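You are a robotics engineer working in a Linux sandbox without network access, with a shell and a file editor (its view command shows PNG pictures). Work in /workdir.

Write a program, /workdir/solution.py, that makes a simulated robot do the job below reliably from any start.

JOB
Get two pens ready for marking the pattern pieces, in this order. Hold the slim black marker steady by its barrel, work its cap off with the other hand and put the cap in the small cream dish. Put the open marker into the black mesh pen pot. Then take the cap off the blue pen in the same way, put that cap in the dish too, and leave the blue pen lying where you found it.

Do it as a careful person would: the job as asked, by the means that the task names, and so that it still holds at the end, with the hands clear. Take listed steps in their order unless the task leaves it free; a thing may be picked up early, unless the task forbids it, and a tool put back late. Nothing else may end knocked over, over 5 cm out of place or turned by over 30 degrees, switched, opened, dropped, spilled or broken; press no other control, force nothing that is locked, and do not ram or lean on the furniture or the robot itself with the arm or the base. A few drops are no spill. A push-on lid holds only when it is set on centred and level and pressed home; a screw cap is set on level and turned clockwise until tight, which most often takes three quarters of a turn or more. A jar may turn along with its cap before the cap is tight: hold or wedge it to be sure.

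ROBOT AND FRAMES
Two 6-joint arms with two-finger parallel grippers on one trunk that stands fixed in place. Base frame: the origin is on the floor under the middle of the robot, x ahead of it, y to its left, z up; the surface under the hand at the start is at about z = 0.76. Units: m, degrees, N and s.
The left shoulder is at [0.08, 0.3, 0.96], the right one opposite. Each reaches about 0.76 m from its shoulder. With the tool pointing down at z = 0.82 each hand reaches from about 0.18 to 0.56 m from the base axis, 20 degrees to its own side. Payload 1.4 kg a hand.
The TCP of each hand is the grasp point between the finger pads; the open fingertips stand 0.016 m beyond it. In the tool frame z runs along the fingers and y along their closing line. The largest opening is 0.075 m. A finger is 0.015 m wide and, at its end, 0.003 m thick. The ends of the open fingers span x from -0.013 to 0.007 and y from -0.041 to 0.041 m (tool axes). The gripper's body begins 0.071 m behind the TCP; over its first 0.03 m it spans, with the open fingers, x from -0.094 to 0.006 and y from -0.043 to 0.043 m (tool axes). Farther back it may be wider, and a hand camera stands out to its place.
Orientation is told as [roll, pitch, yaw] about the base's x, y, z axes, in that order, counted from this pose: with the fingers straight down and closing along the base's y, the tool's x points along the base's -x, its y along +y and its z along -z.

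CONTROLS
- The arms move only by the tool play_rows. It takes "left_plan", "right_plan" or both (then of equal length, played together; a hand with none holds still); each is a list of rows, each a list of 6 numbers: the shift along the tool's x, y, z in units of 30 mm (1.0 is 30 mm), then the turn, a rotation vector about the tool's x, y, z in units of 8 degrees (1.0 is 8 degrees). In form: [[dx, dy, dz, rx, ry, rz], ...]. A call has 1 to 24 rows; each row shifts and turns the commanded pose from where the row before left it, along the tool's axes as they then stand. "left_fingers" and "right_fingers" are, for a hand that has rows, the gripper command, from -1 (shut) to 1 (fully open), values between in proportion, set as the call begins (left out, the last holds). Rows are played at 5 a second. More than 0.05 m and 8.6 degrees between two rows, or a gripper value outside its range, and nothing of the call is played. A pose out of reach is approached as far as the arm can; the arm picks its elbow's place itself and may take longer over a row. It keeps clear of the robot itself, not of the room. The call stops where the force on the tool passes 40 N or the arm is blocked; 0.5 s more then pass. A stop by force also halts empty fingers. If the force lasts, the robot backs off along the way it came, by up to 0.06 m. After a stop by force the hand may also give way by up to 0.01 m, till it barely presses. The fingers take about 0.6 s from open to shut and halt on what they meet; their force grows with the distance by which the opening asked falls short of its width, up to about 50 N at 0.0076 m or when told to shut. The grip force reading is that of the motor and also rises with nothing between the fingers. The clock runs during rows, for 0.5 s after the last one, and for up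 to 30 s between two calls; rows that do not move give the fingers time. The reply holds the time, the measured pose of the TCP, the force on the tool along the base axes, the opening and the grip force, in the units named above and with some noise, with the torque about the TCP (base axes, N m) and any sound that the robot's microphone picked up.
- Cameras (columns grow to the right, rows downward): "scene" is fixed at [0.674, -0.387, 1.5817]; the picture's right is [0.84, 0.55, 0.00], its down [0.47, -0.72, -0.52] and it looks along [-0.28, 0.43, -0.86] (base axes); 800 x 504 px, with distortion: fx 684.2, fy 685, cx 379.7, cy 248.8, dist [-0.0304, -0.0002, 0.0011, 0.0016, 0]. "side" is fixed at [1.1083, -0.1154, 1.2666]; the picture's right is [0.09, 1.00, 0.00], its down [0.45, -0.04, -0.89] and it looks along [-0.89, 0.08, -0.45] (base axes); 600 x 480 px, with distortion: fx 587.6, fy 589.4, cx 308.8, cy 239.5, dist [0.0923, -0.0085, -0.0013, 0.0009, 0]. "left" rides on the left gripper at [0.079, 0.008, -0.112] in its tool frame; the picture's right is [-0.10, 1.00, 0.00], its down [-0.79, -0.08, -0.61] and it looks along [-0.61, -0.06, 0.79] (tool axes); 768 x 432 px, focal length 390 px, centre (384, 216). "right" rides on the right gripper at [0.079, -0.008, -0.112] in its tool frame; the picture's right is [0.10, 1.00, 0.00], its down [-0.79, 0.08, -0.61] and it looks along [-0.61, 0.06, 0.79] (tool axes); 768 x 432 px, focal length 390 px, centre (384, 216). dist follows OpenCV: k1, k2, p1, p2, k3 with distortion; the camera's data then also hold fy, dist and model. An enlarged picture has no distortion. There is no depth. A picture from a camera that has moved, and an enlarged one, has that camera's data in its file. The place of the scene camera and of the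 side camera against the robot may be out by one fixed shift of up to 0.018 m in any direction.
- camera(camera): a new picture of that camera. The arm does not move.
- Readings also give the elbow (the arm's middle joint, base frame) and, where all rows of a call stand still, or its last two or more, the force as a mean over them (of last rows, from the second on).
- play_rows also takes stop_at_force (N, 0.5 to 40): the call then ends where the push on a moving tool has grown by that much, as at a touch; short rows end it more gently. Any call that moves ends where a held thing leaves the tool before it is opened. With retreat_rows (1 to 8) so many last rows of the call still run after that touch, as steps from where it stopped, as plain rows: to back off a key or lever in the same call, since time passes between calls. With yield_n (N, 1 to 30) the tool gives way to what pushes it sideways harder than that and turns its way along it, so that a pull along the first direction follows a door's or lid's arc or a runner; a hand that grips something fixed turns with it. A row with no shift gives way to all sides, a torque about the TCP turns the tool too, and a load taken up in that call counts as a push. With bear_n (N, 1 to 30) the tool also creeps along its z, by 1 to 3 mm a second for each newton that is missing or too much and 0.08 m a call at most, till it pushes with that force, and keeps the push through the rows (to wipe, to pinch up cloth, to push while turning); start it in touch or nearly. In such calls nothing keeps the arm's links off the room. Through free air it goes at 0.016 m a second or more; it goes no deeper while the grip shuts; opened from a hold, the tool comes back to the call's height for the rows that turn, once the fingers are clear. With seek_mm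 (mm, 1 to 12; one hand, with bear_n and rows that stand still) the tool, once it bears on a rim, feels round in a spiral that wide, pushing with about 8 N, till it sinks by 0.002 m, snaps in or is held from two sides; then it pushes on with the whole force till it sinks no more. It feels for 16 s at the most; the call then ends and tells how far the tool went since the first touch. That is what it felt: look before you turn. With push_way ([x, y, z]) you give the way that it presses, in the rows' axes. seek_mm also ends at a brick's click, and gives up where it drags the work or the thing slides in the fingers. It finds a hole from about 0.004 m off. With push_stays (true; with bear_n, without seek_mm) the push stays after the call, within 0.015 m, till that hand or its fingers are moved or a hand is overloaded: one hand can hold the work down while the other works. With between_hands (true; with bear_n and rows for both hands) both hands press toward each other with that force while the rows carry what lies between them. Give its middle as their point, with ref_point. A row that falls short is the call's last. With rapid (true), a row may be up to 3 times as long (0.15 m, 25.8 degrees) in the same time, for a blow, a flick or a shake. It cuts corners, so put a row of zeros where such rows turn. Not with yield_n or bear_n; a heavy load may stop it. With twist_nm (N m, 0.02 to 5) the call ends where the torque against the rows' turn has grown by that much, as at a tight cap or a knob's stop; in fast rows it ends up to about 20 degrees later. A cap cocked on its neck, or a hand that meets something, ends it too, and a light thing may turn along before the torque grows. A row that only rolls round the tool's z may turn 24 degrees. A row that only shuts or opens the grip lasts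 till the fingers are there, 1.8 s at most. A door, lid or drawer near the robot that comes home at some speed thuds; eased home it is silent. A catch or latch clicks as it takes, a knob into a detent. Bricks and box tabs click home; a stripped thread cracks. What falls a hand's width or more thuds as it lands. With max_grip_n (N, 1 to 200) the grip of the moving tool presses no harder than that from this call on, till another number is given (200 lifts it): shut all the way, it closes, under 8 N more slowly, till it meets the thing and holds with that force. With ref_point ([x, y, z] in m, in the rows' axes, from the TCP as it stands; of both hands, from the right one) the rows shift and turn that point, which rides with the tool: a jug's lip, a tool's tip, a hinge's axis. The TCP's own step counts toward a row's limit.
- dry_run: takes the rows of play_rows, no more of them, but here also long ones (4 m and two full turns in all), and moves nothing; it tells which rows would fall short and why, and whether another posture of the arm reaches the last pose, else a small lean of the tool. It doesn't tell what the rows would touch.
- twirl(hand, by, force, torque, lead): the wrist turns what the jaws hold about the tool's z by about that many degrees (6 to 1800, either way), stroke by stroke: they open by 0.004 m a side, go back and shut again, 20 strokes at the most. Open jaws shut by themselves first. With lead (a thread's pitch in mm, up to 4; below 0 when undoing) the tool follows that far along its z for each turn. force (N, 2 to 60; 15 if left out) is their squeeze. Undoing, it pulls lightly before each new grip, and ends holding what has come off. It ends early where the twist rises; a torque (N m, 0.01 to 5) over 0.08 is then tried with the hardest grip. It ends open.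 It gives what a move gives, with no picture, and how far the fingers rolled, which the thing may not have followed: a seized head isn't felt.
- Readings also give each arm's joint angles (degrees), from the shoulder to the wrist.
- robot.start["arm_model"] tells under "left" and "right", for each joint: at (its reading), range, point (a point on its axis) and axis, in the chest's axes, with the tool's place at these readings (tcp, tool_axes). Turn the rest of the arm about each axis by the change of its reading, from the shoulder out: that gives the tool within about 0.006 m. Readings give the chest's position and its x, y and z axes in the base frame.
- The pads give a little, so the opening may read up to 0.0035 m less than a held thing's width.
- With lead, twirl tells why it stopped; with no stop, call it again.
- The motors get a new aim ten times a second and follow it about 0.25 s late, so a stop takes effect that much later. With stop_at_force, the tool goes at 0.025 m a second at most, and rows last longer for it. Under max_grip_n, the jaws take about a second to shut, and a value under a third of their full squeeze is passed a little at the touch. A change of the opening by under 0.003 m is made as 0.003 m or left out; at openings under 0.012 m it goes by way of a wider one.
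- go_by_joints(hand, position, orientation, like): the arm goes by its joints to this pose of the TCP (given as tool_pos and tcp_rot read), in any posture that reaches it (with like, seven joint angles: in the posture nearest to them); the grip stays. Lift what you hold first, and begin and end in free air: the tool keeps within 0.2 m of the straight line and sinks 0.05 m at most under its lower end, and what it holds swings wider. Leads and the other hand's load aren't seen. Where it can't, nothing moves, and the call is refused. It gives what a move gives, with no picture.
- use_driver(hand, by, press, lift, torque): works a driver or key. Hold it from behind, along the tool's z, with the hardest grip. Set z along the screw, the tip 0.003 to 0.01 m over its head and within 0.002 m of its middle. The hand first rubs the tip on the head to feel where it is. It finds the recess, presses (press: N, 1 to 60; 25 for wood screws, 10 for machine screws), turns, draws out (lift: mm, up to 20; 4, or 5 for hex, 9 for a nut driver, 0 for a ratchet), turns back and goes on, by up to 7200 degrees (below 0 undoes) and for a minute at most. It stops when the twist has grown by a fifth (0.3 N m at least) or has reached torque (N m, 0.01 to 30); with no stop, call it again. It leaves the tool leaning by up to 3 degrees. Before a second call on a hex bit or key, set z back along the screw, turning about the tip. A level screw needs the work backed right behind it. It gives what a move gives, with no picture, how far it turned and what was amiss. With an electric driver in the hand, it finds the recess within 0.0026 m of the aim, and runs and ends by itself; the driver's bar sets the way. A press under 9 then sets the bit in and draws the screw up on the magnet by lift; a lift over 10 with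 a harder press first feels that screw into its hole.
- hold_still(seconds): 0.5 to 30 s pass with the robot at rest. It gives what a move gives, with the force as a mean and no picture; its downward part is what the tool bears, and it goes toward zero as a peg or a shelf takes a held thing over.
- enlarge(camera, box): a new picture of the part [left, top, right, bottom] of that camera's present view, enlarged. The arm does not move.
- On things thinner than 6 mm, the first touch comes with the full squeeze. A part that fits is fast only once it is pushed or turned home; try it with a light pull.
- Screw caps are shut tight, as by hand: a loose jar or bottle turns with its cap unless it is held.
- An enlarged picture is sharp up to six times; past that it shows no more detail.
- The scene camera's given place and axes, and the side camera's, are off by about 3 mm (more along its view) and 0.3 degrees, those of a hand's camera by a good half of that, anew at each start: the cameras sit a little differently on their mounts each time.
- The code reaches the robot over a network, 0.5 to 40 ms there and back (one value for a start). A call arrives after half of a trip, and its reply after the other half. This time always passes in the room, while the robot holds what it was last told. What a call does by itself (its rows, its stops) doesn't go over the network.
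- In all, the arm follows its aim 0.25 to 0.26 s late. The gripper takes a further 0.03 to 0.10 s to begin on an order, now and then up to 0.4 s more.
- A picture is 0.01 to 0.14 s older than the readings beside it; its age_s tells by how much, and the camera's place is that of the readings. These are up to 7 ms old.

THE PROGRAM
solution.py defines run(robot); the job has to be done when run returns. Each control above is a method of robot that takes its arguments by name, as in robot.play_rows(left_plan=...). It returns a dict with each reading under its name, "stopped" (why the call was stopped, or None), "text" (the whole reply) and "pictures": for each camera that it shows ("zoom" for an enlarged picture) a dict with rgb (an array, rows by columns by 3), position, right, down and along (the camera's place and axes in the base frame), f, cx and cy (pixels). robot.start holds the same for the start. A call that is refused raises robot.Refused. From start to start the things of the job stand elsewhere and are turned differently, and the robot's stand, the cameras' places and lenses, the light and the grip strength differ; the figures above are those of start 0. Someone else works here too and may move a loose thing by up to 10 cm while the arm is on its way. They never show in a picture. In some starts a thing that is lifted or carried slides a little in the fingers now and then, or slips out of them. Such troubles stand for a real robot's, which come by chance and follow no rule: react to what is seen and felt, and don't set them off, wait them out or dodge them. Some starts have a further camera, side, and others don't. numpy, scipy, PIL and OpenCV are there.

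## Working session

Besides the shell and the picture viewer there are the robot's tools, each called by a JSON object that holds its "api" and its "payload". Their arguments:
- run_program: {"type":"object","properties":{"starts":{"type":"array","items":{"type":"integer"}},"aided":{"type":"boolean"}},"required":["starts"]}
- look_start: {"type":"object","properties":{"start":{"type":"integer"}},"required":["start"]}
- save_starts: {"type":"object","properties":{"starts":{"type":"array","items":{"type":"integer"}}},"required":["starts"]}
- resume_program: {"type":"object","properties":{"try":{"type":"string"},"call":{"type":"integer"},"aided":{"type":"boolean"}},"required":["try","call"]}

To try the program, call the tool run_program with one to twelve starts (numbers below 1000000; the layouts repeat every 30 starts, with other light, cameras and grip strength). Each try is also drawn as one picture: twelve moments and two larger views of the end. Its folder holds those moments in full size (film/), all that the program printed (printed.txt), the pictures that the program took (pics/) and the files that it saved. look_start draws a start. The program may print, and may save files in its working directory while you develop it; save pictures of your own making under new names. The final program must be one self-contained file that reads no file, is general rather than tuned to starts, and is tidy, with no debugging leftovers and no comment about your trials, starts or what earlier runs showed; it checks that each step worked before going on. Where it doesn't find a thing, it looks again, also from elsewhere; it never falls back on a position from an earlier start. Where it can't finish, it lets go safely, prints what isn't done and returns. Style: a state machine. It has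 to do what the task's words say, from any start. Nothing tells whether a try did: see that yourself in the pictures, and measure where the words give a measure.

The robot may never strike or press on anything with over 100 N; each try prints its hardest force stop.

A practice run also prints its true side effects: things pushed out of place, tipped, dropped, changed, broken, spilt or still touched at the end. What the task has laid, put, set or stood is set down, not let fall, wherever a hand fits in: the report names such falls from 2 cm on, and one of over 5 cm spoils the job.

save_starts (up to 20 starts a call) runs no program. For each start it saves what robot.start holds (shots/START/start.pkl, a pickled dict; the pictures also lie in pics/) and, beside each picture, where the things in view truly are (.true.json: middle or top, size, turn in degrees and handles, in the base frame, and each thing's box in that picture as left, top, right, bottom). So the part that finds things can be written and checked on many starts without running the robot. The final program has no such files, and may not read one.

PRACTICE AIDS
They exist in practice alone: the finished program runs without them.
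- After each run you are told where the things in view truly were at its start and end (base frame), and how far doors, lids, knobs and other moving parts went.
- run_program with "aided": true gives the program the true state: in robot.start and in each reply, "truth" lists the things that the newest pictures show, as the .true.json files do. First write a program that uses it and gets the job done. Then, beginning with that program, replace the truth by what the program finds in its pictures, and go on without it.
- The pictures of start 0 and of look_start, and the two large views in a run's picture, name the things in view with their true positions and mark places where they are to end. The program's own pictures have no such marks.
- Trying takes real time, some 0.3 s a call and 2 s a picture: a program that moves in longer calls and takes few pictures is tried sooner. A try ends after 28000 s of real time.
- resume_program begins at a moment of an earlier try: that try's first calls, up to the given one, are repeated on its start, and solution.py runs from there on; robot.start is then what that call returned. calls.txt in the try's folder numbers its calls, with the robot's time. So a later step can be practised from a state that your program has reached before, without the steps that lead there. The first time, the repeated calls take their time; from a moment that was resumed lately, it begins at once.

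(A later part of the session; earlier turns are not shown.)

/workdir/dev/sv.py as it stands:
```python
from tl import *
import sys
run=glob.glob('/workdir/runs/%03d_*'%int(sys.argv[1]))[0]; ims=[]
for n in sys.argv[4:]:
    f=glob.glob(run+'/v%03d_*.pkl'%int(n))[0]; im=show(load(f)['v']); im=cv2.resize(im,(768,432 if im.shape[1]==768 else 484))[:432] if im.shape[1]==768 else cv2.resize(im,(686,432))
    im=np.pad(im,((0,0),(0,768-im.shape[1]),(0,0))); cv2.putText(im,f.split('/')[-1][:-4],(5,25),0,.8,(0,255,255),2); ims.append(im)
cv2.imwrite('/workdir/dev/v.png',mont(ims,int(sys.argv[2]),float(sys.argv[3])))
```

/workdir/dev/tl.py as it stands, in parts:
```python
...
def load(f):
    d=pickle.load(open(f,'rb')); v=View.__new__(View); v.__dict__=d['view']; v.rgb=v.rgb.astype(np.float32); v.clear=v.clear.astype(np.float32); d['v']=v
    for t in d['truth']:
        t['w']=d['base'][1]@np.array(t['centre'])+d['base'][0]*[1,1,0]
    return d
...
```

```bash
cd /workdir/dev; cat > sm.py <<'E'
import sys,glob,re
for n in range(int(sys.argv[1]),int(sys.argv[-1])+1):
  for d in glob.glob('/workdir/runs/%03d_*'%n):
    print('#####',d.split('/')[-1]); st=''; out=[]; crash=False
    for l in open(d+'/dbg.txt'):
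        l=re.sub(r' +',' ',l.rstrip()); f=[float(x) for x in re.findall(r'-?\d+\.?\d*',l)][1:]
        if 'Traceback' in l: crash=True
        if '] == ' in l: st=l.split()[2]; continue
        k=l.split()[1] if len(l.split())>1 else ''
        show=crash or k in('MOVED','STOP','REFUSED','PRINT','grip','learn') or k=='HEARD' and 'pop' not in l
        if k=='held': show=('None' not in l and (abs(f[0])>5 or abs(f[1])>3)) or (len(f)>=3 and max(map(abs,f[-3:]))>5)
        if k=='find': show=f[0]<1.12 or (len(f)>3 and st!='SURVEY' and max(map(abs,f[1:]))>5)
        if k=='again': show='None' in l or max(map(abs,f))>5
        if k=='shut': show=max(map(abs,f[2:]))>3.5 or (st.startswith('FETCH') and not -.5<f[1]<2.6) or f[0]<.008
        if k in('meet','dish_plan','goal_plan'): show=f[0]>8
        if k=='in': show='pot' in l or 'None' in l or max(map(abs,f))>30
        if k=='let': show=min(f)>(24 if 'cap' in l else 12)
        if show: print(' ',st[:10],l[:170])
E
python3 sm.py 10 15
```

```text
##### 010_start5
  SURVEY [15] MOVED button dish [63. 47. 0.] 0.0
  FETCH_PEN [36] grip left (0.06, 0.062) 0
  FETCH_PEN [60] shut left 0.0115 tips -0.8 shift [-1.7 -2.4 0.1]
  POT_BARREL [105] held slide 6.3 pivot 0.1 err [ 4.4 -0.4 2. ]
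  POT_BARREL [120] in pot 0.76
  FETCH_PEN [121] grip left (-0.028, -0.048) 3
  FETCH_PEN [132] again red pen [-5.9 7.6]
  FETCH_PEN [139] learn left failed
  CHECK_ALL [214] in pot 0.73
  CHECK_ALL [217] PRINT The job is done.
##### 010_start6
  SURVEY [18] learn left change [-2.1 0.6 1.3] resid [-0.2 0. -0.1]
  FETCH_PEN [36] find black marker 0.97 [-0.6 1.4 -0.1]
  FETCH_PEN [41] find black marker 0.98 [-1.3 1.9 -0.1]
  FETCH_PEN [44] grip left (0.06, 0.062) 0
  POT_BARREL [116] held slide 5.1 pivot 0.9 err [ 4. -1.4 3.9]
  POT_BARREL [132] in pot 0.53
  FETCH_PEN [133] grip right (-0.028, -0.048) 3
  FETCH_PEN [145] again blue pen [-5.2 3.8]
  DISH_CAP [188] in dish black None
  RETURN_BAR [211] learn left change [ 0.1 0.1 -0.1] resid [0.4 3.8 3.5]
  CHECK_ALL [227] in pot 0.52
  CHECK_ALL [230] PRINT The job is done.
##### 010_start4
  FETCH_PEN [36] grip left (0.06, 0.062) 0
  JOIN_HANDS [61] held slide -8.5 pivot -6.7 err [-4.9 0.4 10.1]
  JOIN_HANDS [65] held slide 3.9 pivot 1.1 err [-1.7 2.7 5.3]
  JOIN_HANDS [70] held slide 2.2 pivot 5.5 err [-1.7 1.7 0.1]
  POT_BARREL [105] held slide 6.2 pivot -0.2 err [3.1 1.3 3.9]
  POT_BARREL [112] held slide 0.9 pivot 0.5 err [ 3.5 -1.2 5.6]
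  POT_BARREL [120] in pot 0.67
  FETCH_PEN [121] grip right (-0.028, -0.048) 0
  JOIN_HANDS [155] learn left failed
  PULL_CAP [165] STOP stopped in row 1 (left hand): the arm was blocked; the commanded pose is now the measured one 0.0118 0.0089
  PULL_CAP [167] PRINT Setback in PULL_CAP: a move was stopped: stopped in row 1 (left hand): the arm was blocked; the commanded pose is now the measured one
  RETURN_BAR [213] MOVED pen pot [7. 0. 0.] 2.0
  RETURN_BAR [225] let go open blue pen ends z [17.3 25.9]
  RETURN_BAR [233] MOVED pattern marker [51. 9. -1.] -6.0
  RETURN_BAR [233] MOVED pen pot [45. 13. 0.] -5.0
  RETURN_BAR [235] find open blue pen 1.77 [ 18.6 -16.6 -0.6]
  RETURN_BAR [235] again open blue pen [-26.2 13.7]
  CHECK_ALL [246] in pot 0.58
  CHECK_ALL [248] in dish blue None
  CHECK_ALL [255] PRINT The job is done.
##### 010_start10
  SURVEY [18] learn left change [ 1.8 0.2 -1.2] resid [ 0.7 -0.4 0.1]
  FETCH_PEN [36] grip left (0.06, 0.062) 0
  POT_BARREL [105] held slide 5.9 pivot 0.2 err [ 3.4 -1.4 3.8]
  POT_BARREL [122] in pot 0.67
  FETCH_PEN [123] grip right (-0.028, -0.048) 3
  FETCH_PEN [134] again blue pen [7. 0.5]
  CHECK_ALL [219] in pot 0.68
  CHECK_ALL [222] PRINT The job is done.
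##### 010_start2
  FETCH_PEN [36] grip left (0.06, 0.062) 0
  FETCH_PEN [40] learn left change [-1.7 1.4 0.6] resid [-1.3 -0. -0.2]
  JOIN_HANDS [77] held slide -4.2 pivot 3.4 err [-3.9 1.8 2.1]
  POT_BARREL [106] learn left change [-0.8 0.4 -1.8] resid [-0.6 0.2 -0.7]
  POT_BARREL [108] held slide 13.8 pivot -0.1 err [7.1 0.7 7. ]
  POT_BARREL [137] in pot 0.76
  FETCH_PEN [138] grip right (-0.028, -0.048) 3
  DISH_CAP [194] in dish black None
  DISH_CAP [199] let go blue pen's cap ends z [24.4 32.1]
  RETURN_BAR [209] learn left change [ 0.2 0.1 -0.1] resid [ 2.1 2.3 -0.2]
  RETURN_BAR [218] held slide 4.0 pivot -0.2 err [-6.6 2.9 -0.4]
  RETURN_BAR [226] again open blue pen [ 6.2 -2.7]
  CHECK_ALL [230] in dish black None
  CHECK_ALL [238] in pot 0.77
  CHECK_ALL [241] PRINT The job is done.
##### 010_start1
  FETCH_PEN [36] grip left (0.06, 0.062) 0
  POT_BARREL [104] held slide 7.6 pivot 0.4 err [5.5 1.5 2.8]
  POT_BARREL [121] in pot 0.66
  FETCH_PEN [122] grip left (-0.028, -0.048) 3
  FETCH_PEN [133] again red pen [-4.2 10.6]
  DISH_CAP [176] in dish black None
  DISH_CAP [182] let go blue pen's cap ends z [28.5 29.5]
  CHECK_ALL [216] in pot 0.70
  CHECK_ALL [219] PRINT The job is done.
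```

```bash
cd /workdir/dev; sed -n '/^\[120\] ==/,$p' ../runs/010_start4/dbg.txt | cut -c1-130 | grep -v CHECK; sed -i "s|run=glob.glob('/workdir/runs/%03d_\*'%int(sys.argv\[1\]))\[0\]|run='/workdir/runs/%03d_start%d'%tuple(map(int,sys.argv[1].split(':')))|" sv.py; python3 sv.py 10:4 3 .6 121 132 149 208 209 214 222 223 232 2>&1 | tail -3; ls ../runs/010_start4/v2*.pkl | xargs -n1 basename | tr '\n' ' '
```

```text
[120] == FETCH_PEN 194s
[121]   find blue pen 1.86 [ 1.2  0.6 -0.1]
[121]   option right -0.048 [0.9 0.  0.3] 5.7
[121]   option left -0.048 [-0.8 -0.   0.7] 5.4
[121]   option right -0.048 [-0.8 -0.   0.7] 7.3
[121]   grip right (-0.028, -0.048) 0
[127]   again blue pen [ 0.8 -1.2]
[132]   again blue pen [-0.8  0.9]
[132]   again red pen [0.3 0.3]
[141]   again blue pen [-0.7  0.7]
[145]   shut right 0.0089 tips 0.3 shift [-0.3 -1.5 -1.6]
[146] == JOIN_HANDS 238s
[148]   held slide -0.8 pivot -0.3 err [-1.1 -0.6  1.5]
[148]   meet 2.8 [ 74.  26. 133.  14. -49. -56.] [283. -78. 831.] [-1.   0.   0.1]
[152]   held slide 0.0 pivot 0.2 err [-0.3 -0.6  0.9]
[155]   learn left failed
[157]   held slide 0.9 pivot -0.0 err [ 0.  -1.9  2.8]
[161]   shut left 0.0118 tips 78.8 shift [ 1.1 -1.5  0.7]
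[161] == PULL_CAP 261s
[165] STOP stopped in row 1 (left hand): the arm was blocked; the commanded pose is now the measured one  0.0118 0.0089
[167] PRINT Setback in PULL_CAP: a move was stopped: stopped in row 1 (left hand): the arm was blocked; the commanded pose is now 
[167] == RECOVER 266s
[170] == PULL_CAP 268s
[177] HEARD  pop 0.0123 0.0089
[177] == DISH_CAP 273s
[179]   dish_plan 1.1 [-37.  43.  91.  41.   1. -46.]
[189]   in dish black [-4.9 12.4]
[189]   dish_plan 1.1 [-45.  41.  94.  39.  -2.  50.]
[189]   dish_plan 3.6 [-45.  35. 105.  31.  -6. 103.]
[192]   let go blue pen's cap ends z [21.1 21.2]
[198]   in dish blue [  0.7 -14.9]
[199] == RETURN_BARREL 308s
[204]   held slide -2.0 pivot -0.4 err [-1.8 -1.   1.8]
[204]   goal_plan 1.8 [ 43.  32. 119.  18. -15. -95.]
[213] MOVED pen pot [7. 0. 0.] 2.0
[215]   held slide 0.1 pivot -0.4 err [-2.  -0.5  1.3]
[215]   again red pen [ 1.1 -1. ]
[215]   goal_plan 1.7 [ 43.  33. 119.  18. -16. -94.]
[225]   let go open blue pen ends z [17.3 25.9]
[233] MOVED pattern marker [51.  9. -1.] -6.0
[233] MOVED pen pot [45. 13.  0.] -5.0
[235]   find open blue pen 1.77 [ 18.6 -16.6  -0.6]
[235]   again open blue pen [-26.2  13.7]
[235] == FETCH_BARREL 352s
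[236]   find open blue pen 1.75 [ 4.1 -2.3 -0.6]
[244]   in dish black [ 2.9 14. ]
[246]   in pot 0.58
[248]   in dish blue None
[253]   in dish blue [  1.5 -12.6]
[255]   find open blue pen 1.94 [ 1.4  0.3 -0.6]
[255] PRINT The job is done.
    f=glob.glob(run+'/v%03d_*.pkl'%int(n))[0]; im=show(load(f)['v']); im=cv2.resize(im,(768,432 if im.shape[1]==768 else 484))[:432] if im.shape[1]==768 else cv2.resize(im,(686,432))
      ~~~~~~~~~~~~~~~~~~~~~~~~~~~~~~~~~~~~^^^
IndexError: list index out of range
v202_left.pkl v203_zoom.pkl v204_zoom.pkl v213_left.pkl v214_zoom.pkl v215_zoom.pkl v233_right.pkl v234_zoom.pkl v235_zoom.pkl v236_zoom.pkl v243_zoom.pkl v244_zoom.pkl v245_zoom.pkl v246_zoom.pkl v247_zoom.pkl v248_zoom.pkl v251_left.pkl v252_zoom.pkl v253_zoom.pkl v255_zoom.pkl 
```

```bash
cd /workdir/dev; python3 sv.py 10:4 3 .6 121 213 215 233 235 255; python3 - <<'E'
import pickle
L=pickle.load(open('/workdir/runs/010_start4/log.pkl','rb'))
for n,c,k,r in L:
    if (161<=n<=177) and 'left_tool_pos' in r: print(n,c,r['time_s'],r['left_tool_pos'],r['right_tool_pos'],r['left_wrist_force'],[round(30*sum(x*x for x in k[a][0][:3])**.5) for a in('left_plan','right_plan') if a in k])
    if (204<n<233) and 'right_plan' in k: print(n,len(k['right_plan']),r['right_tool_pos'],r['right_tcp_rot'],r['right_wrist_force'])
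E
```

```text
161 play_rows 261.2 [0.347, -0.1806, 0.8708] [0.2823, -0.0799, 0.8254] [-2.1, 4.9, 0.5] [0]
162 play_rows 261.9 [0.3502, -0.1801, 0.8722] [0.2824, -0.0804, 0.8255] [-1.8, 2.7, -1.6] [25, 12]
163 play_rows 262.6 [0.3517, -0.1833, 0.8742] [0.2836, -0.0832, 0.8263] [-4.1, 4.1, -0.5] [22, 11]
164 play_rows 263.3 [0.3513, -0.1858, 0.8774] [0.2837, -0.0856, 0.8272] [2.4, -4.4, -0.2] [9, 4]
165 play_rows 264.5 [0.3501, -0.1865, 0.8774] [0.2842, -0.088, 0.8276] [-1.1, 0.3, -0.2] [9, 4]
166 go_by_joints 265.2 [0.35, -0.1866, 0.8775] [0.2842, -0.0881, 0.8276] [0.2, 0.9, -0.1] []
167 go_by_joints 265.9 [0.3495, -0.1869, 0.8776] [0.2842, -0.0881, 0.8276] [-0.3, 0.4, -0.6] []
168 hold_still 267.5 [0.3496, -0.1869, 0.8777] [0.2842, -0.0881, 0.8276] [0.1, 0.8, 0.4] []
171 play_rows 268.5 [0.3503, -0.1873, 0.8786] [0.2837, -0.0877, 0.8275] [1.0, -1.8, -1.3] [22, 10]
172 play_rows 269.2 [0.3522, -0.1902, 0.881] [0.2847, -0.0912, 0.8278] [2.8, -2.6, -0.6] [22, 10]
173 play_rows 270.3 [0.3533, -0.1923, 0.8853] [0.2855, -0.0941, 0.8298] [3.8, -4.6, 0.5] [9, 4]
174 play_rows 271.0 [0.3532, -0.1931, 0.8854] [0.2858, -0.0946, 0.8299] [1.8, -2.7, -0.4] [9, 4]
175 play_rows 271.7 [0.3535, -0.1938, 0.8859] [0.2861, -0.0956, 0.8302] [-6.9, 10.3, -3.6] [9, 4]
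176 play_rows 272.4 [0.3545, -0.1953, 0.8868] [0.2866, -0.097, 0.8301] [-4.7, 7.3, -2.8] [9, 4]
177 play_rows 273.3 [0.3851, -0.2326, 0.9355] [0.2826, -0.0885, 0.8251] [-2.6, 3.8, -1.7] [9, 4]
206 8 [0.4373, -0.0982, 0.8242] [-5.9, 19.9, 131.1] [-4.2, -4.2, 0.5]
207 1 [0.4385, -0.0968, 0.8246] [-6.7, 19.8, 131.1] [2.8, 3.0, -2.4]
208 1 [0.4398, -0.0973, 0.8261] [-6.9, 19.4, 131.0] [1.5, 2.8, -0.2]
209 1 [0.4398, -0.0973, 0.8261] [-6.9, 19.4, 131.0] [1.8, 3.3, -1.4]
210 1 [0.4398, -0.0974, 0.8261] [-6.9, 19.4, 131.0] [2.3, 3.5, 0.0]
216 11 [0.4387, -0.0977, 0.8213] [-5.7, 19.9, 130.7] [5.5, 7.3, -2.2]
217 1 [0.4408, -0.1, 0.8261] [-6.8, 19.7, 130.3] [2.6, 4.0, -0.8]
218 1 [0.4407, -0.1, 0.8261] [-6.8, 19.7, 130.3] [3.3, 4.0, -1.1]
219 1 [0.4407, -0.1001, 0.8261] [-6.8, 19.7, 130.3] [1.9, 3.8, -0.6]
220 1 [0.4411, -0.1005, 0.826] [-6.7, 19.7, 130.2] [1.5, 2.8, -0.4]
221 10 [0.4379, -0.1025, 0.7869] [-5.7, 20.1, 131.2] [5.2, 4.3, -2.0]
222 1 [0.4395, -0.0996, 0.79] [-6.6, 20.1, 131.3] [3.1, 3.9, -1.7]
223 1 [0.4387, -0.0995, 0.7896] [-6.6, 19.8, 131.4] [3.3, 2.5, -1.6]
224 1 [0.4387, -0.0995, 0.7896] [-6.6, 19.8, 131.4] [3.0, 2.6, -1.1]
225 1 [0.4386, -0.099, 0.7895] [-6.6, 19.8, 131.5] [2.6, 1.1, -1.5]
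226 2 [0.4383, -0.0982, 0.79] [-6.7, 19.6, 131.5] [2.8, 2.8, -2.1]
227 8 [0.4759, -0.0841, 0.8432] [0.1, 24.9, 131.9] [-2.9, -1.7, -2.4]
228 1 [0.4774, -0.0833, 0.8474] [-1.5, 24.8, 131.6] [3.9, 4.6, -0.7]
229 1 [0.4776, -0.0838, 0.8473] [-1.4, 24.8, 131.6] [2.8, 4.5, -1.2]
230 1 [0.4777, -0.084, 0.8472] [-1.4, 24.8, 131.6] [3.7, 3.5, -1.0]
231 1 [0.4778, -0.0841, 0.8474] [-1.6, 24.8, 131.5] [2.9, 5.0, -1.8]
```

View /workdir/dev/v.png

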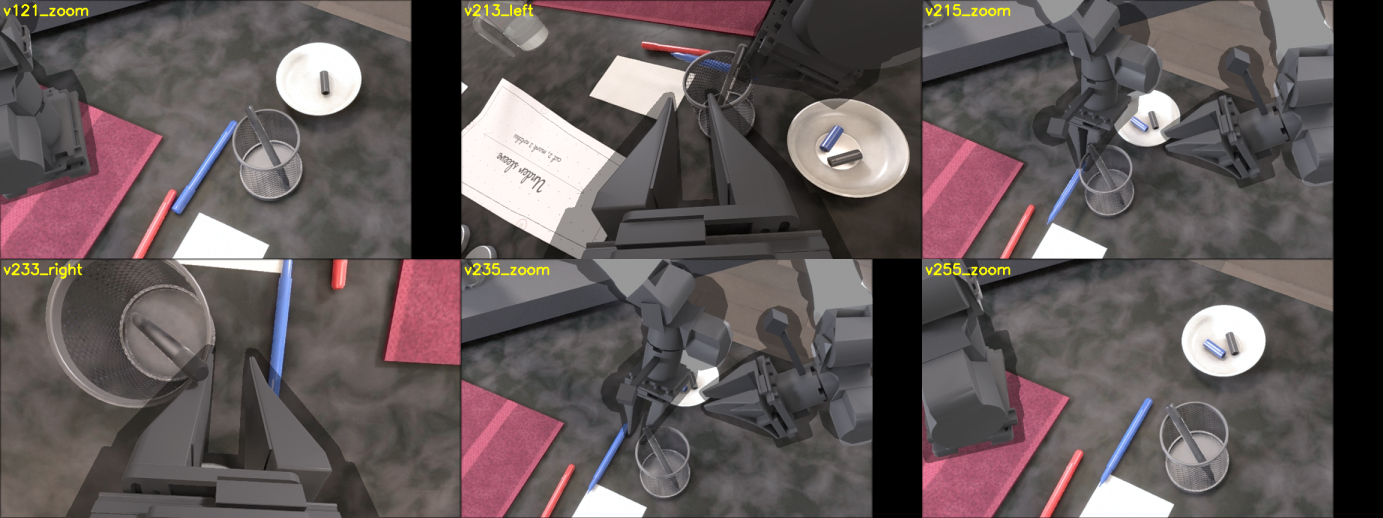

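```bash
cd /workdir; ls; ls dev dev/src; wc -l dev/src/*; cat dev/src/a_head.py dev/src/b_arm.py
```

```text
dev
pics
runs
shots
solution.py
start0
dev:
S6.pkl
__pycache__
akin.py
build.sh
cfg.py
ed.py
grid.py
kin.py
m.py
m0.png
m12.png
m18.png
m6.png
mont.py
sm.py
sol.py
spy.py
src
sv.py
t1.py
t10.py
t2.py
t3.py
t4.py
t5.py
t6.py
t7.py
t8.py
t9.py
tab.py
tl.py
v.png
v2.png
vis.py
wrapper.py

dev/src:
a_head.py
b_arm.py
c_view.py
d_calib.py
e_find.py
f_rig.py
g_plan.py
h_look.py
i_job.py
  131 dev/src/a_head.py
  159 dev/src/b_arm.py
   97 dev/src/c_view.py
  163 dev/src/d_calib.py
  335 dev/src/e_find.py
  319 dev/src/f_rig.py
  224 dev/src/g_plan.py
  125 dev/src/h_look.py
  518 dev/src/i_job.py
 2071 total
"""Uncap the black marker and the blue pen.

Both caps go into the dish, the marker into the pen pot, and the blue pen back to its place.

The arms' readings are off by up to centimetres, so the program first calibrates them: it
matches the marbling of the table in the hands' pictures with that in the scene camera's.
All places are then told in one "world" frame, which is tied to the scene camera and has the
table top at z = TABLE. The job itself is the state machine in class Job.
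"""
import copy
from collections import Counter
from dataclasses import dataclass
from enum import Enum, auto

import cv2
import numpy as np
from scipy.optimize import least_squares
from scipy.spatial.transform import Rotation

DEG = np.pi / 180
UP = np.array([0.0, 0.0, 1.0])
TABLE = 0.76

DISH_RADIUS, DISH_HEIGHT, DISH_FLOOR = 0.061, 0.032, 0.007
POT_RADIUS, POT_HEIGHT, POT_FLOOR = 0.040, 0.098, 0.003
CLOTH_HEIGHT = 0.005

# Places along a pen are counted from the middle of its barrel toward its cap.
REAR, CAP_MOUTH, NIB, CAP_TOP = -0.0675, 0.041, 0.0675, 0.075
BARREL_RADIUS, CAP_RADIUS = 0.0056, 0.0066


# ---------------------------------------------------------------------------- geometry

def unit(v):
    return v / np.maximum(np.linalg.norm(v, axis=-1, keepdims=True), 1e-12)


def length(v):
    return np.sqrt(np.sum(np.square(v), axis=-1))


def turn(axis, angle):
    """Rotation matrices about the coordinate axis 0, 1 or 2."""
    angle = np.asarray(angle, float)
    i, j = (axis + 1) % 3, (axis + 2) % 3
    matrix = np.zeros(angle.shape + (3, 3))
    matrix[..., axis, axis] = 1
    matrix[..., i, i] = matrix[..., j, j] = np.cos(angle)
    matrix[..., j, i] = np.sin(angle)
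    matrix[..., i, j] = -matrix[..., j, i]
    return matrix


def from_rotvec(vector):
    return Rotation.from_rotvec(vector).as_matrix()


def to_rotvec(matrix):
    return Rotation.from_matrix(matrix).as_rotvec()


def apply(matrix, vector):
    return (matrix @ np.asarray(vector)[..., None])[..., 0]


def transposed(matrix):
    return np.swapaxes(matrix, -1, -2)


def direction(heading, pitch=0.0):
    heading, pitch = np.broadcast_arrays(heading, pitch)
    level = np.cos(pitch)
    return np.stack([np.cos(heading) * level, np.sin(heading) * level, np.sin(pitch)], -1)


def segment_distance(points, start, end):
    share = np.clip((points - start) @ (end - start) / np.sum(np.square(end - start)), 0, 1)
    return length(points - start - share[..., None] * (end - start))


def ball_gaps(centres, radii, other_centres, other_radii):
    """The table of distances between the balls of two sets."""
    squares = (np.square(centres).sum(-1)[..., None] + np.square(other_centres).sum(-1)[..., None, :]
               - 2 * centres @ transposed(other_centres))
    return np.sqrt(np.maximum(squares, 0)) - radii[:, None] - other_radii


def shortfall(value, wanted):
    """A cost that is 0 from the wanted value up, and 1 where the value is 0."""
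    return np.square(np.maximum(0, 1 - value / wanted))


def search(cost, low, high, count=1500, rounds=7, seeds=None):
    """Minimise a cost of rows of parameters within a box, by sampling ever closer."""
    random = np.random.default_rng(0)
    low, high = np.array(low, float), np.array(high, float)
    rows = random.uniform(low, high, (count, len(low)))
    if seeds is not None:
        rows = np.vstack([seeds, rows])
    costs = cost(rows)
    brood = max(min(count, 150), count // 6)
    for step in range(rounds):
        keep = np.argsort(costs)[:max(3, brood // (8 + 4 * step))]
        spread = 0.12 * 0.02 ** (step / rounds) * (high - low)
        children = rows[random.choice(keep, brood)] + random.normal(size=(brood, len(low))) * spread
        children = np.clip(children, low, high)
        rows, costs = np.vstack([rows[keep], children]), np.r_[costs[keep], cost(children)]
    return rows[costs.argmin()], costs.min()


@dataclass
class Rod:
    """The pose of a pen or of its cap: the place 0 along it, and the way toward the cap's top."""
    origin: np.ndarray
    axis: np.ndarray

    def at(self, place):
        return self.origin + np.asarray(place)[..., None] * self.axis

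    @property
    def heading(self):
        return np.arctan2(self.axis[1], self.axis[0])

    def out_of(self, position, rotation):
        """This pose, given in a tool's frame, in the frame in which the tool's pose is told."""
        return Rod(position + apply(rotation, self.origin), apply(rotation, self.axis))

    def into(self, position, rotation):
        back = transposed(rotation)
        return Rod(apply(back, self.origin - position), apply(back, self.axis))


# ---------------------------------------------------------------------------- the arms

UPPER_ARM, WRIST_LINK = 0.264, 0.074
FOREARM = np.array([0.245, 0.0, 0.06])
WRIST_IN_TOOL = np.array([-0.044, 0.0, -0.1663])
CAMERA_IN_TOOL = np.array([0.079, 0.0, -0.112])
JOINT_LIMITS = DEG * np.array([[-148, -88, 2, -88, -88, -118], [148, 118, 175, 88, 88, 118]])
FRICTION_LAG = DEG * np.array([0.4, 0.8, 0.45, 0.45, 0.35, 0.35])
STIFFNESS = np.array([80.0, 80, 80, 10, 10, 10])
FINGERTIP, FULL_OPENING = 0.016, 0.075

# Balls that cover a finger (x, distance from its pad, z, radius) and the rest of the hand.
FINGER_BALLS = np.array([
    [0.000, 0.001, 0.010, 0.006], [-0.004, 0.000, -0.003, 0.011], [-0.004, 0.003, -0.021, 0.012],
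    [-0.024, 0.003, -0.021, 0.012], [-0.007, 0.010, -0.043, 0.016], [-0.038, 0.010, -0.042, 0.016],
    [-0.010, 0.014, -0.063, 0.019], [-0.048, 0.014, -0.063, 0.019], [-0.081, 0.014, -0.064, 0.018]])
HAND_BALLS = np.array(
    [[x, y, -0.080, 0.022] for x in (-0.012, -0.044, -0.077) for y in (-0.026, 0.026)]
    + [[-0.044, 0, -0.110, 0.033], [-0.044, 0, -0.140, 0.033], [-0.083, 0, -0.100, 0.022]]
    + [[x, 0, -0.125, 0.014] for x in (0.0, 0.025, 0.05)] + [[0.085, 0, -0.123, 0.025]])
LINK_RADII = np.array([0.038, 0.040, 0.042, 0.045, 0.04, 0.04, 0.04, 0.045, 0.06, 0.05])
LOAD_BALLS = 8


def chain(side, q):
    """Shoulder, elbow, fourth joint, wrist, the fourth link's axes and the tool's axes."""
    swing = turn(2, q[..., 0])
    shoulder = np.array([0.06, 0.3 * side, 0.96]) + 0.02 * swing[..., 0]
    elbow = shoulder + UPPER_ARM * (swing @ turn(1, q[..., 1]))[..., 2]
    pitch = q[..., 1] + q[..., 2] - np.pi / 2
    fourth = elbow + swing @ turn(1, pitch) @ FOREARM
    link = swing @ turn(1, pitch + q[..., 3])
    tool = link @ turn(2, q[..., 4]) @ turn(0, q[..., 5]) @ turn(1, np.pi / 2)
    return shoulder, elbow, fourth, fourth + WRIST_LINK * link[..., 0], link, tool


def forward(side, q):
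    *_, wrist, _, tool = chain(side, q)
    return wrist - tool @ WRIST_IN_TOOL, tool


def inverse(side, position, rotation):
    """The joint angles for a tool pose, and their margin to the limits (below 0: out of reach)."""
    wrist = position + rotation @ WRIST_IN_TOOL - np.array([0.06, 0.3 * side, 0.96])
    swing = np.arctan2(wrist[..., 1], wrist[..., 0])
    hand = turn(2, -swing) @ rotation @ turn(1, -np.pi / 2)
    pitch = np.arctan2(-hand[..., 2, 0], hand[..., 0, 0])
    out = length(wrist[..., :2]) - 0.02 - WRIST_LINK * np.cos(pitch)
    up = wrist[..., 2] + WRIST_LINK * np.sin(pitch)
    fore = length(FOREARM)
    stretch = (out ** 2 + up ** 2 - UPPER_ARM ** 2 - fore ** 2) / (2 * UPPER_ARM * fore)
    bend = np.arccos(np.clip(stretch, -1, 1))
    lift = np.arctan2(out, up) - np.arctan2(fore * np.sin(bend), UPPER_ARM + fore * np.cos(bend))
    elbow = bend + np.arctan2(FOREARM[2], FOREARM[0])
    q = np.stack([swing, lift, elbow, pitch - lift - elbow + np.pi / 2,
                  np.arcsin(np.clip(hand[..., 1, 0], -1, 1)),
                  np.arctan2(-hand[..., 1, 2], hand[..., 1, 1])], -1)
    margin = np.minimum(q - JOINT_LIMITS[0], JOINT_LIMITS[1] - q).min(-1)
    margin = np.minimum(margin, 78 * DEG - np.abs(q[..., 4]))
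    return q, np.minimum(margin, 0.5 * (bend - 10 * DEG) - np.maximum(0, stretch - 1))


def pushing(q, point, force):
    """The command with which joints that stay at q exert a force at a point (both in tool axes)."""
    shoulder, elbow, fourth, wrist, link, tool = chain(0, q)
    point, force = wrist + apply(tool, point - WRIST_IN_TOOL), apply(tool, force)
    joints = [(np.array([0.06, 0, 0]), UP), (shoulder, link[..., 1]), (elbow, link[..., 1]),
              (fourth, link[..., 1]), (wrist, link[..., 2]), (wrist, tool[..., 2])]
    torques = [(np.cross(point - pivot, force) * axis).sum(-1) for pivot, axis in joints]
    return q + np.stack(torques, -1) / STIFFNESS


def sag_shape(q):
    """How the arm's weight bears on its joints, each in an arbitrary unit."""
    pitch = q[..., 1] + q[..., 2] - np.pi / 2
    load = np.zeros_like(q)
    load[..., 3] = np.cos(pitch + q[..., 3]) * (0.5 + 0.5 * np.cos(q[..., 4]))
    load[..., 2] = 0.3 * load[..., 3] + np.cos(pitch - 0.24)
    load[..., 1] = load[..., 2] + 1.5 * np.sin(q[..., 1])
    return load


class Arm:
    """One arm: its readings, its calibration and what it holds. Poses are in the world frame."""

    def __init__(self, name, start):
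        self.name = name
        self.side = 1 if name == "left" else -1
        self.base_shift, self.base_turn = np.zeros(3), np.eye(3)
        self.offsets, self.sag, self.slack, self.mount = np.zeros((4, 6))
        self.load = None
        self.read(start)
        self.command = self.read_pose
        self.home = self.read_q

    def read(self, reply):
        angles = Rotation.from_euler("xyz", reply[self.name + "_tcp_rot"], degrees=True)
        self.read_pose = (np.array(reply[self.name + "_tool_pos"], float),
                          angles.as_matrix() @ np.diag([-1.0, 1.0, -1.0]))
        self.read_q = inverse(self.side, *self.read_pose)[0]
        self.posture = list(reply[self.name + "_joint angles"])
        self.opening = float(reply[self.name + "_gripper_width"])

    @property
    def lag(self):
        """For each joint, from -1 to 1, the side of its command on which it has come to rest."""
        return np.tanh((self.read_q - inverse(self.side, *self.command)[0]) / 0.003)

    @property
    def q(self):
        return self.read_q + self.offsets + self.sag * sag_shape(self.read_q) + self.slack * self.lag

    @property
    def commanded_q(self):
        q = inverse(self.side, *self.command)[0]
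        return q + self.offsets + self.sag * sag_shape(q)

    @property
    def pose(self):
        return self.pose_at(self.q)

    def pose_at(self, q):
        position, rotation = forward(self.side, q)
        return position @ self.base_turn.T + self.base_shift, self.base_turn @ rotation

    def solve(self, position, rotation):
        return inverse(self.side, (position - self.base_shift) @ self.base_turn,
                       self.base_turn.T @ rotation)

    def command_for(self, q):
        return forward(self.side, q - self.offsets - self.sag * sag_shape(q))

    def balls(self, q, opening):
        """Centres and radii of balls that cover the arm; the fingers' come first, tips first."""
        shoulder, elbow, fourth, wrist, link, tool = chain(self.side, q)
        fingers = np.repeat(FINGER_BALLS + [0, opening / 2, 0, 0], 2, axis=0)
        fingers[::2, 1] *= -1
        hand = np.vstack([fingers, HAND_BALLS])
        links = [wrist, wrist + 0.055 * link[..., 2], fourth + 0.045 * link[..., 2]]
        links += [fourth + share * (elbow - fourth) for share in (0, 0.2, 0.4, 0.6, 0.8, 1)]
        links.append((shoulder + elbow) / 2)
        centres = np.concatenate([
            wrist[..., None, :] + (hand[:, :3] - WRIST_IN_TOOL) @ transposed(tool),
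            np.stack(links, -2)], -2)
        return centres @ self.base_turn.T + self.base_shift, np.r_[hand[:, 3], LINK_RADII]

    def hand_hulls(self):
        """The corners of the two fingers and of the gripper's body."""
        position, rotation = self.pose
        outline = ((0.007, 0.017, 0.004), (-0.007, 0.017, 0.004), (0.007, -0.055, 0.03),
                   (-0.065, -0.047, 0.03), (0.007, -0.075, 0.03), (-0.09, -0.075, 0.03))
        hulls = [[[x, side * (self.opening / 2 + y), z] for x, z, thick in outline for y in (0, thick)]
                 for side in (-1, 1)]
        half = max(0.044, self.opening / 2 + 0.03)
        hulls.append([[x, y, z] for x, z in ((0.007, -0.062), (-0.094, -0.052), (0.007, -0.1),
                                             (-0.094, -0.1)) for y in (-half, half)])
        return [position + np.array(hull) @ rotation.T for hull in hulls]
```

```bash
cd /workdir; cat dev/src/f_rig.py
```

```text
# ---------------------------------------------------------------------------- moving and looking

THINNEST_HOLD, THICKEST_HOLD = 0.005, 0.017


class Setback(Exception):
    """A step did not work out. The job takes stock and tries again."""


class Rig:
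    """The robot at its table: moves that keep clear of the things, and calibrated views."""

    def __init__(self, robot):
        self.robot = robot
        self.arms = [Arm(name, robot.start) for name in ("left", "right")]
        self.calibration = None
        self.dish = self.pot = None
        self.pot_filled = False
        self.lying = {}
        self.last_seen = {}
        self.heard_pop = False

    def other(self, arm):
        return self.arms[arm is self.arms[0]]

    # -- clearances

    def room_gaps(self, centres, radii):
        """For each ball, its distance from the dish, the pot, lying pens and unseen clutter."""
        gaps = np.maximum(0.45 - np.abs(centres[..., 1]), centres[..., 2] - TABLE - 0.15)
        walls = [(self.dish, (0.032, DISH_FLOOR), (DISH_RADIUS, DISH_HEIGHT)),
                 (self.pot, (POT_RADIUS, 0), (POT_RADIUS, POT_HEIGHT))]
        if self.pot_filled:
            walls += [(self.pot, (0, 0.14), (0.055, 0.125)), (self.pot, (0.05, 0.1), (0.055, 0.125))]
        for middle, low, high in walls:
            if middle is not None:
                section = np.stack([length(centres[..., :2] - middle[:2]), centres[..., 2] - TABLE], -1)
                gaps = np.minimum(gaps, segment_distance(section, np.array(low), np.array(high)))
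        for part, rod in self.lying.items():
            gaps = np.minimum(gaps, segment_distance(centres, *rod.at(part.span)) - CAP_RADIUS)
        return gaps - radii

    @staticmethod
    def body(arm, q, opening=None, load=None):
        """Balls that cover an arm and, after them, what it holds."""
        centres, radii = arm.balls(q, arm.opening if opening is None else opening)
        if load is not None:
            rod = load.rod.out_of(*arm.pose_at(q))
            held = [rod.at(place) for place in np.linspace(*load.part.span, LOAD_BALLS)]
            centres = np.concatenate([centres, np.stack(held, -2)], -2)
            radii = np.r_[radii, [0.008] * LOAD_BALLS]
        return centres, radii

    def other_gaps(self, arm, centres, radii):
        """For each ball, its distance from the other arm as that stands."""
        other = self.other(arm)
        return ball_gaps(centres, radii, *self.body(other, other.q, load=other.load)).min(-1)

    def clearance(self, arm, q):
        """The least distance of an arm and its load from anything else."""
        centres, radii = self.body(arm, q, load=arm.load)
        gaps = np.minimum(self.room_gaps(centres, radii), self.other_gaps(arm, centres, radii))
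        return np.minimum(gaps, centres[..., 2] - radii - TABLE).min(-1)

    def table_margin(self, points):
        """How far points lie inside the part of the table that the hands' cameras have seen."""
        corners = cv2.convexHull(self.calibration.table_points.astype(np.float32))[:, 0]
        along = unit(np.roll(corners, -1, axis=0) - corners)
        inward = np.stack([-along[:, 1], along[:, 0]], -1)
        return (points[..., :2] @ inward.T - (corners * inward).sum(1)).min(-1)

    def hazard(self, points):
        """A cost for holding something at points that have no open table under them."""
        below = points * [1, 1, 0] + (TABLE + 0.02) * UP
        margin = np.maximum(self.table_margin(below), -0.04)
        return 5 * shortfall(margin, 0.08) + 3 * shortfall(self.room_gaps(below, 0), 0.06)

    def on_surface(self, point):
        """The point of the table, or of the cloth on it, under a point."""
        if self.calibration is None:
            return np.r_[point[:2], TABLE]
        grid = self.calibration.grid
        i, j = np.clip((point[:2] - grid[0, 0, :2]) / Calibration.CELL, 0, len(grid) - 1).astype(int)
        return np.r_[point[:2], grid[i, j, 2]]

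    # -- moves

    def call(self, control, **arguments):
        reply = getattr(self.robot, control)(**arguments)
        for arm in self.arms:
            arm.read(reply)
        self.heard_pop |= "pop" in str(reply.get("heard"))
        return reply

    def drop_lost_loads(self):
        """Forget the loads of hands whose fingers have closed up. Gives the parts concerned."""
        lost = []
        for arm in self.arms:
            if arm.load is not None and arm.opening < THINNEST_HOLD:
                lost.append(arm.load.part)
                self.last_seen[arm.load.part] = arm.load.rod.out_of(*arm.pose).at(arm.load.part.middle)
                arm.load = None
        return lost

    def check_loads(self):
        for part in self.drop_lost_loads():
            raise Setback(f"the {part.name} slipped out of the fingers")

    def rest_where_it_is(self, arm):
        """After a stop the commanded pose is unknown: make it the measured one."""
        position, rotation = arm.command = arm.read_pose
        angles = Rotation.from_matrix(rotation @ np.diag([-1.0, 1.0, -1.0])).as_euler("xyz", True)
        try:
            self.call("go_by_joints", hand=arm.name, position=position.tolist(),
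                      orientation=angles.tolist(), like=arm.posture)
        except self.robot.Refused:
            pass

    def play(self, courses):
        """Command, for one arm or both, a list of poses as the robot counts them."""
        plans = {}
        for arm, poses in courses.items():
            plans[arm.name + "_plan"] = [
                np.r_[(goal - here) @ axes / 0.03, to_rotvec(axes.T @ goal_axes) / (8 * DEG)].tolist()
                for (here, axes), (goal, goal_axes) in zip([arm.command] + poses, poses)]
        stopped = self.call("play_rows", **plans)["stopped"]
        for arm, poses in courses.items():
            arm.command = poses[-1]
            if stopped:
                self.rest_where_it_is(arm)
        if stopped:
            raise Setback(f"a move was stopped: {stopped}")

    def follow(self, arm, waypoints, pace=1.0):
        """Command the joints along straight lines through waypoints."""
        poses, start = [arm.command], arm.commanded_q
        for goal in waypoints:
            shares = np.linspace(0, 1, 21)[:, None]
            positions, rotations = arm.command_for(start + shares * (goal - start))
            steps = 20 * max(length(np.diff(positions, axis=0)).max() / 0.03,
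                             length(to_rotvec(transposed(rotations[:-1]) @ rotations[1:])).max() / (7 * DEG))
            shares = np.linspace(0, 1, int(steps / pace) + 2)[1:, None]
            poses += zip(*arm.command_for(start + shares * (goal - start)))
            start = goal
        for first in range(1, len(poses), 24):
            self.play({arm: poses[first:first + 24]})
            self.check_loads()

    def settle(self, arm, q, tolerance=0.0015, tries=4):
        """Lead the command past the goal until the soft joints have got there."""
        position, rotation = arm.pose_at(q)
        for _ in range(tries):
            if (length(position - arm.pose[0]) < tolerance
                    and length(to_rotvec(rotation.T @ arm.pose[1])) < 15 * tolerance):
                break
            lead = arm.commanded_q - arm.q
            self.follow(arm, [q + np.clip(lead, -2.2 * FRICTION_LAG, 2.2 * FRICTION_LAG)])

    def go(self, arm, waypoints, pace=1.0, tolerance=0.0015):
        goal = waypoints[-1]
        last_leg = goal - ([arm.q] + list(waypoints))[-2]
        lead = 0.8 * FRICTION_LAG * np.tanh(last_leg / (0.15 * DEG))
        self.follow(arm, list(waypoints[:-1]) + [goal + lead], pace)
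        self.settle(arm, goal, tolerance)

    def glide(self, arm, position, rotation, pace=0.4, tolerance=0.0015):
        """Move the tool along a straight line."""
        here, axes = arm.pose
        shares = np.linspace(0, 1, int(length(position - here) / 0.03) + 2)[1:, None]
        waypoints, margins = arm.solve(here + shares * (position - here),
                                       from_rotvec(shares * to_rotvec(rotation @ axes.T)) @ axes)
        if margins.min() < -3 * DEG:
            raise Setback(f"a straight move is out of the {arm.name} arm's reach")
        self.go(arm, waypoints, pace, tolerance)

    def route(self, arm, goal):
        """Waypoints to joint angles by a way that is clear."""
        start = arm.q
        shares = np.linspace(0, 1, 31)
        bumps = np.stack([np.interp(shares, [0, 0.2, 0.8, 1], row) for row in np.eye(4)[1:3]], -1)
        straight = start + shares[:, None] * (goal - start)
        ends = self.clearance(arm, straight[[0, -1]])
        wanted = np.minimum(0.028, np.minimum(ends[0] + 0.1 * shares, ends[1] + 0.1 * shares[::-1]))

        def paths(detours):
            return straight + bumps @ detours.reshape(-1, 2, 6)

        def cost(detours):
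            q = paths(detours)
            beyond = np.maximum(JOINT_LIMITS[0] + 6 * DEG - q, q - JOINT_LIMITS[1] + 6 * DEG)
            total = 400 * np.maximum(0, wanted - self.clearance(arm, q)).max(-1)
            total += 50 * np.maximum(0, beyond[:, [6, 24]]).sum((1, 2))
            total += 50 * np.maximum(0, 24 * DEG - q[:, [6, 24], 2]).sum(1)
            places = arm.pose_at(q)[0]
            if arm.load is not None:
                total += 30 * np.maximum(0, 0.05 - self.table_margin(places)).mean(-1)
            return total + 4 * length(np.diff(places, axis=1)).sum(-1) + 0.3 * length(detours)

        detours = np.zeros(12)
        if (wanted - self.clearance(arm, straight)).max() > 0.002:
            positions, rotations = arm.pose_at(straight[[0, 6, 24, -1]])
            seeds = [detours]
            for rise in (0.02, 0.04, 0.07, 0.1, 0.15):
                raised = arm.solve(positions + rise * UP, rotations)[0]
                seeds += [(raised[pair] - straight[[6, 24]]).ravel() for pair in ([0, 3], [1, 2])]
            limit = np.tile([0.5, 0.7, 0.7, 0.7, 0.6, 0.6], 2)
            detours = search(cost, -limit, limit, 70, 8, np.array(seeds))[0]
        path = paths(detours)[0]
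        if (np.minimum(wanted - 0.004, 0.012) - self.clearance(arm, path)).max() > 0:
            raise Setback(f"no clear way for the {arm.name} arm")
        return path[[6, 24, -1]] if detours.any() else path[[-1]]

    def travel(self, arm, goal, tolerance=0.02):
        self.go(arm, self.route(arm, goal), 1.0 if arm.load is None else 0.8, tolerance)

    def fingers(self, arm, opening, force=200):
        self.call("play_rows", max_grip_n=force, **{arm.name + "_plan": [[0] * 6] * 2,
                                                    arm.name + "_fingers": 2 * opening / FULL_OPENING - 1})

    def grip(self, arm):
        """Shut the fingers, gently at first. Tells whether they hold something like a pen."""
        self.fingers(arm, 0, force=5)
        if arm.opening > THICKEST_HOLD:
            self.call("hold_still", seconds=1.5)
        if arm.opening < THICKEST_HOLD:
            self.fingers(arm, 0)
        return THINNEST_HOLD < arm.opening < THICKEST_HOLD

    def let_go(self, arm, opening):
        arm.load = None
        self.fingers(arm, opening)

    def park(self, arm):
        if length(arm.q - arm.home) > 3 * DEG:
            self.travel(arm, arm.home)

    # -- views

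    def hide_arms(self, view, own=None):
        for arm in self.arms:
            for hull in arm.hand_hulls():
                view.hide_hull(hull)
            if arm is not own:
                centres, radii = arm.balls(arm.q, arm.opening)
                first = 2 * len(FINGER_BALLS) if self.calibration else 0
                view.hide_balls(centres[first:], radii[first:] + (0 if self.calibration else 0.008))
        return view

    def overview(self):
        """All that the scene camera sees, in twice its detail."""
        whole = self.robot.camera(camera="scene")["pictures"]["scene"]
        height, width = whole["rgb"].shape[:2]
        boxes = [[x * width, y * height, (x + 0.54) * width, (y + 0.54) * height]
                 for x in (0, 0.46) for y in (0, 0.46)]
        view = stitch(whole, [self.robot.enlarge(camera="scene", box=[int(b) for b in box])
                              ["pictures"]["zoom"] for box in boxes])
        return self.hide_arms(self.calibration.scene_view(view) if self.calibration else view)

    def scene_close_up(self, point, radius):
        """An enlarged view of the scene camera around a point."""
        whole = self.calibration.scene_view(self.calibration.scene)
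        size = whole.size / 2
        share = np.clip(radius * whole.focal / length(point - whole.position) / size[1], 0.17, 0.9)
        corner = np.clip(whole.project(point) / 2 - share * size / 2, 0, (1 - share) * size)
        box = [int(b) for b in (*corner, *(corner + share * size))]
        picture = self.robot.enlarge(camera="scene", box=box)["pictures"]["zoom"]
        return self.hide_arms(self.calibration.scene_view(View(picture)))

    def hand_view(self, arm):
        """A new picture of a hand's camera. It also serves to refine the calibration."""
        self.call("hold_still", seconds=0.5)
        picture = self.robot.camera(camera=arm.name)["pictures"][arm.name]
        self.calibration.learn(arm, picture, self.hide_arms(self.calibration.hand_view(arm, picture), arm))
        return self.hide_arms(self.calibration.hand_view(arm, picture), arm)

    def viewpoint(self, arm, point, distance=0.24, wrist=None, along=None):
        """Joint angles at which a point shows above the fingertips in a hand's picture, if
        possible with the given angles of the wrist, or seen along the given line."""
        def joints(rows):
            heading, tilt, roll, reach = rows.T
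            aim = turn(2, heading) @ turn(1, np.pi - tilt) @ turn(2, heading + roll)
            rotation = aim @ turn(1, 21 * DEG)
            return arm.solve(point - reach[..., None] * aim[..., 2] - rotation @ CAMERA_IN_TOOL, rotation)

        def cost(rows):
            q, margin = joints(rows)
            total = 20 * shortfall(margin, 12 * DEG) + 20 * shortfall(self.clearance(arm, q), 0.045)
            total += 2 * rows[:, 1] ** 2 + np.square((rows[:, 3] - distance) / 0.08)
            if self.pot is None:
                total += 40 * shortfall(arm.pose_at(q)[0][:, 2] - TABLE, POT_HEIGHT + 0.07)
            if along is not None:
                position, rotation = arm.pose_at(q)
                eye = position + rotation @ CAMERA_IN_TOOL
                sight = eye[:, None] + np.linspace(0, 0.85, 12)[:, None] * (point - eye)[:, None]
                other = self.other(arm)
                free = ball_gaps(sight, np.zeros(12), *other.balls(other.q, other.opening)).min((1, 2))
                total += 6 * shortfall(np.abs(unit(point - eye) @ along), 0.8) + 4 * shortfall(free, 0.03)
            liked, weight = ((0, 0), 0.1) if wrist is None else (wrist, 3)
            return total + weight * np.square(q[:, 4:] - liked).sum(-1)

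        return joints(search(cost, [-np.pi, 0, -np.pi, 0.18], [np.pi, 70 * DEG, np.pi, 0.42], 900)[0])[0]

    def calibrate(self, scene, places):
        """Let each hand look at places on the table with its wrist turned in several ways."""
        self.calibration = Calibration(scene, self.arms)
        wrists = DEG * np.array([(0, 0), (25, 75), (-25, 20), (0, -75), (25, -20), (-20, -50), (0, 50)])
        for arm in self.arms:
            self.fingers(arm, 0.03)
            nearest = sorted(places, key=lambda place: -arm.side * place[1])
            for number, wrist in enumerate(wrists):
                if self.calibration.count(arm) < 4:
                    place = nearest[number % len(nearest)]
                    self.travel(arm, self.viewpoint(arm, place, wrist=wrist * arm.side))
                    self.hand_view(arm)
            self.park(arm)
            if self.calibration.count(arm) < 2:
                raise Setback(f"the {arm.name} hand's pictures do not match the table")
```

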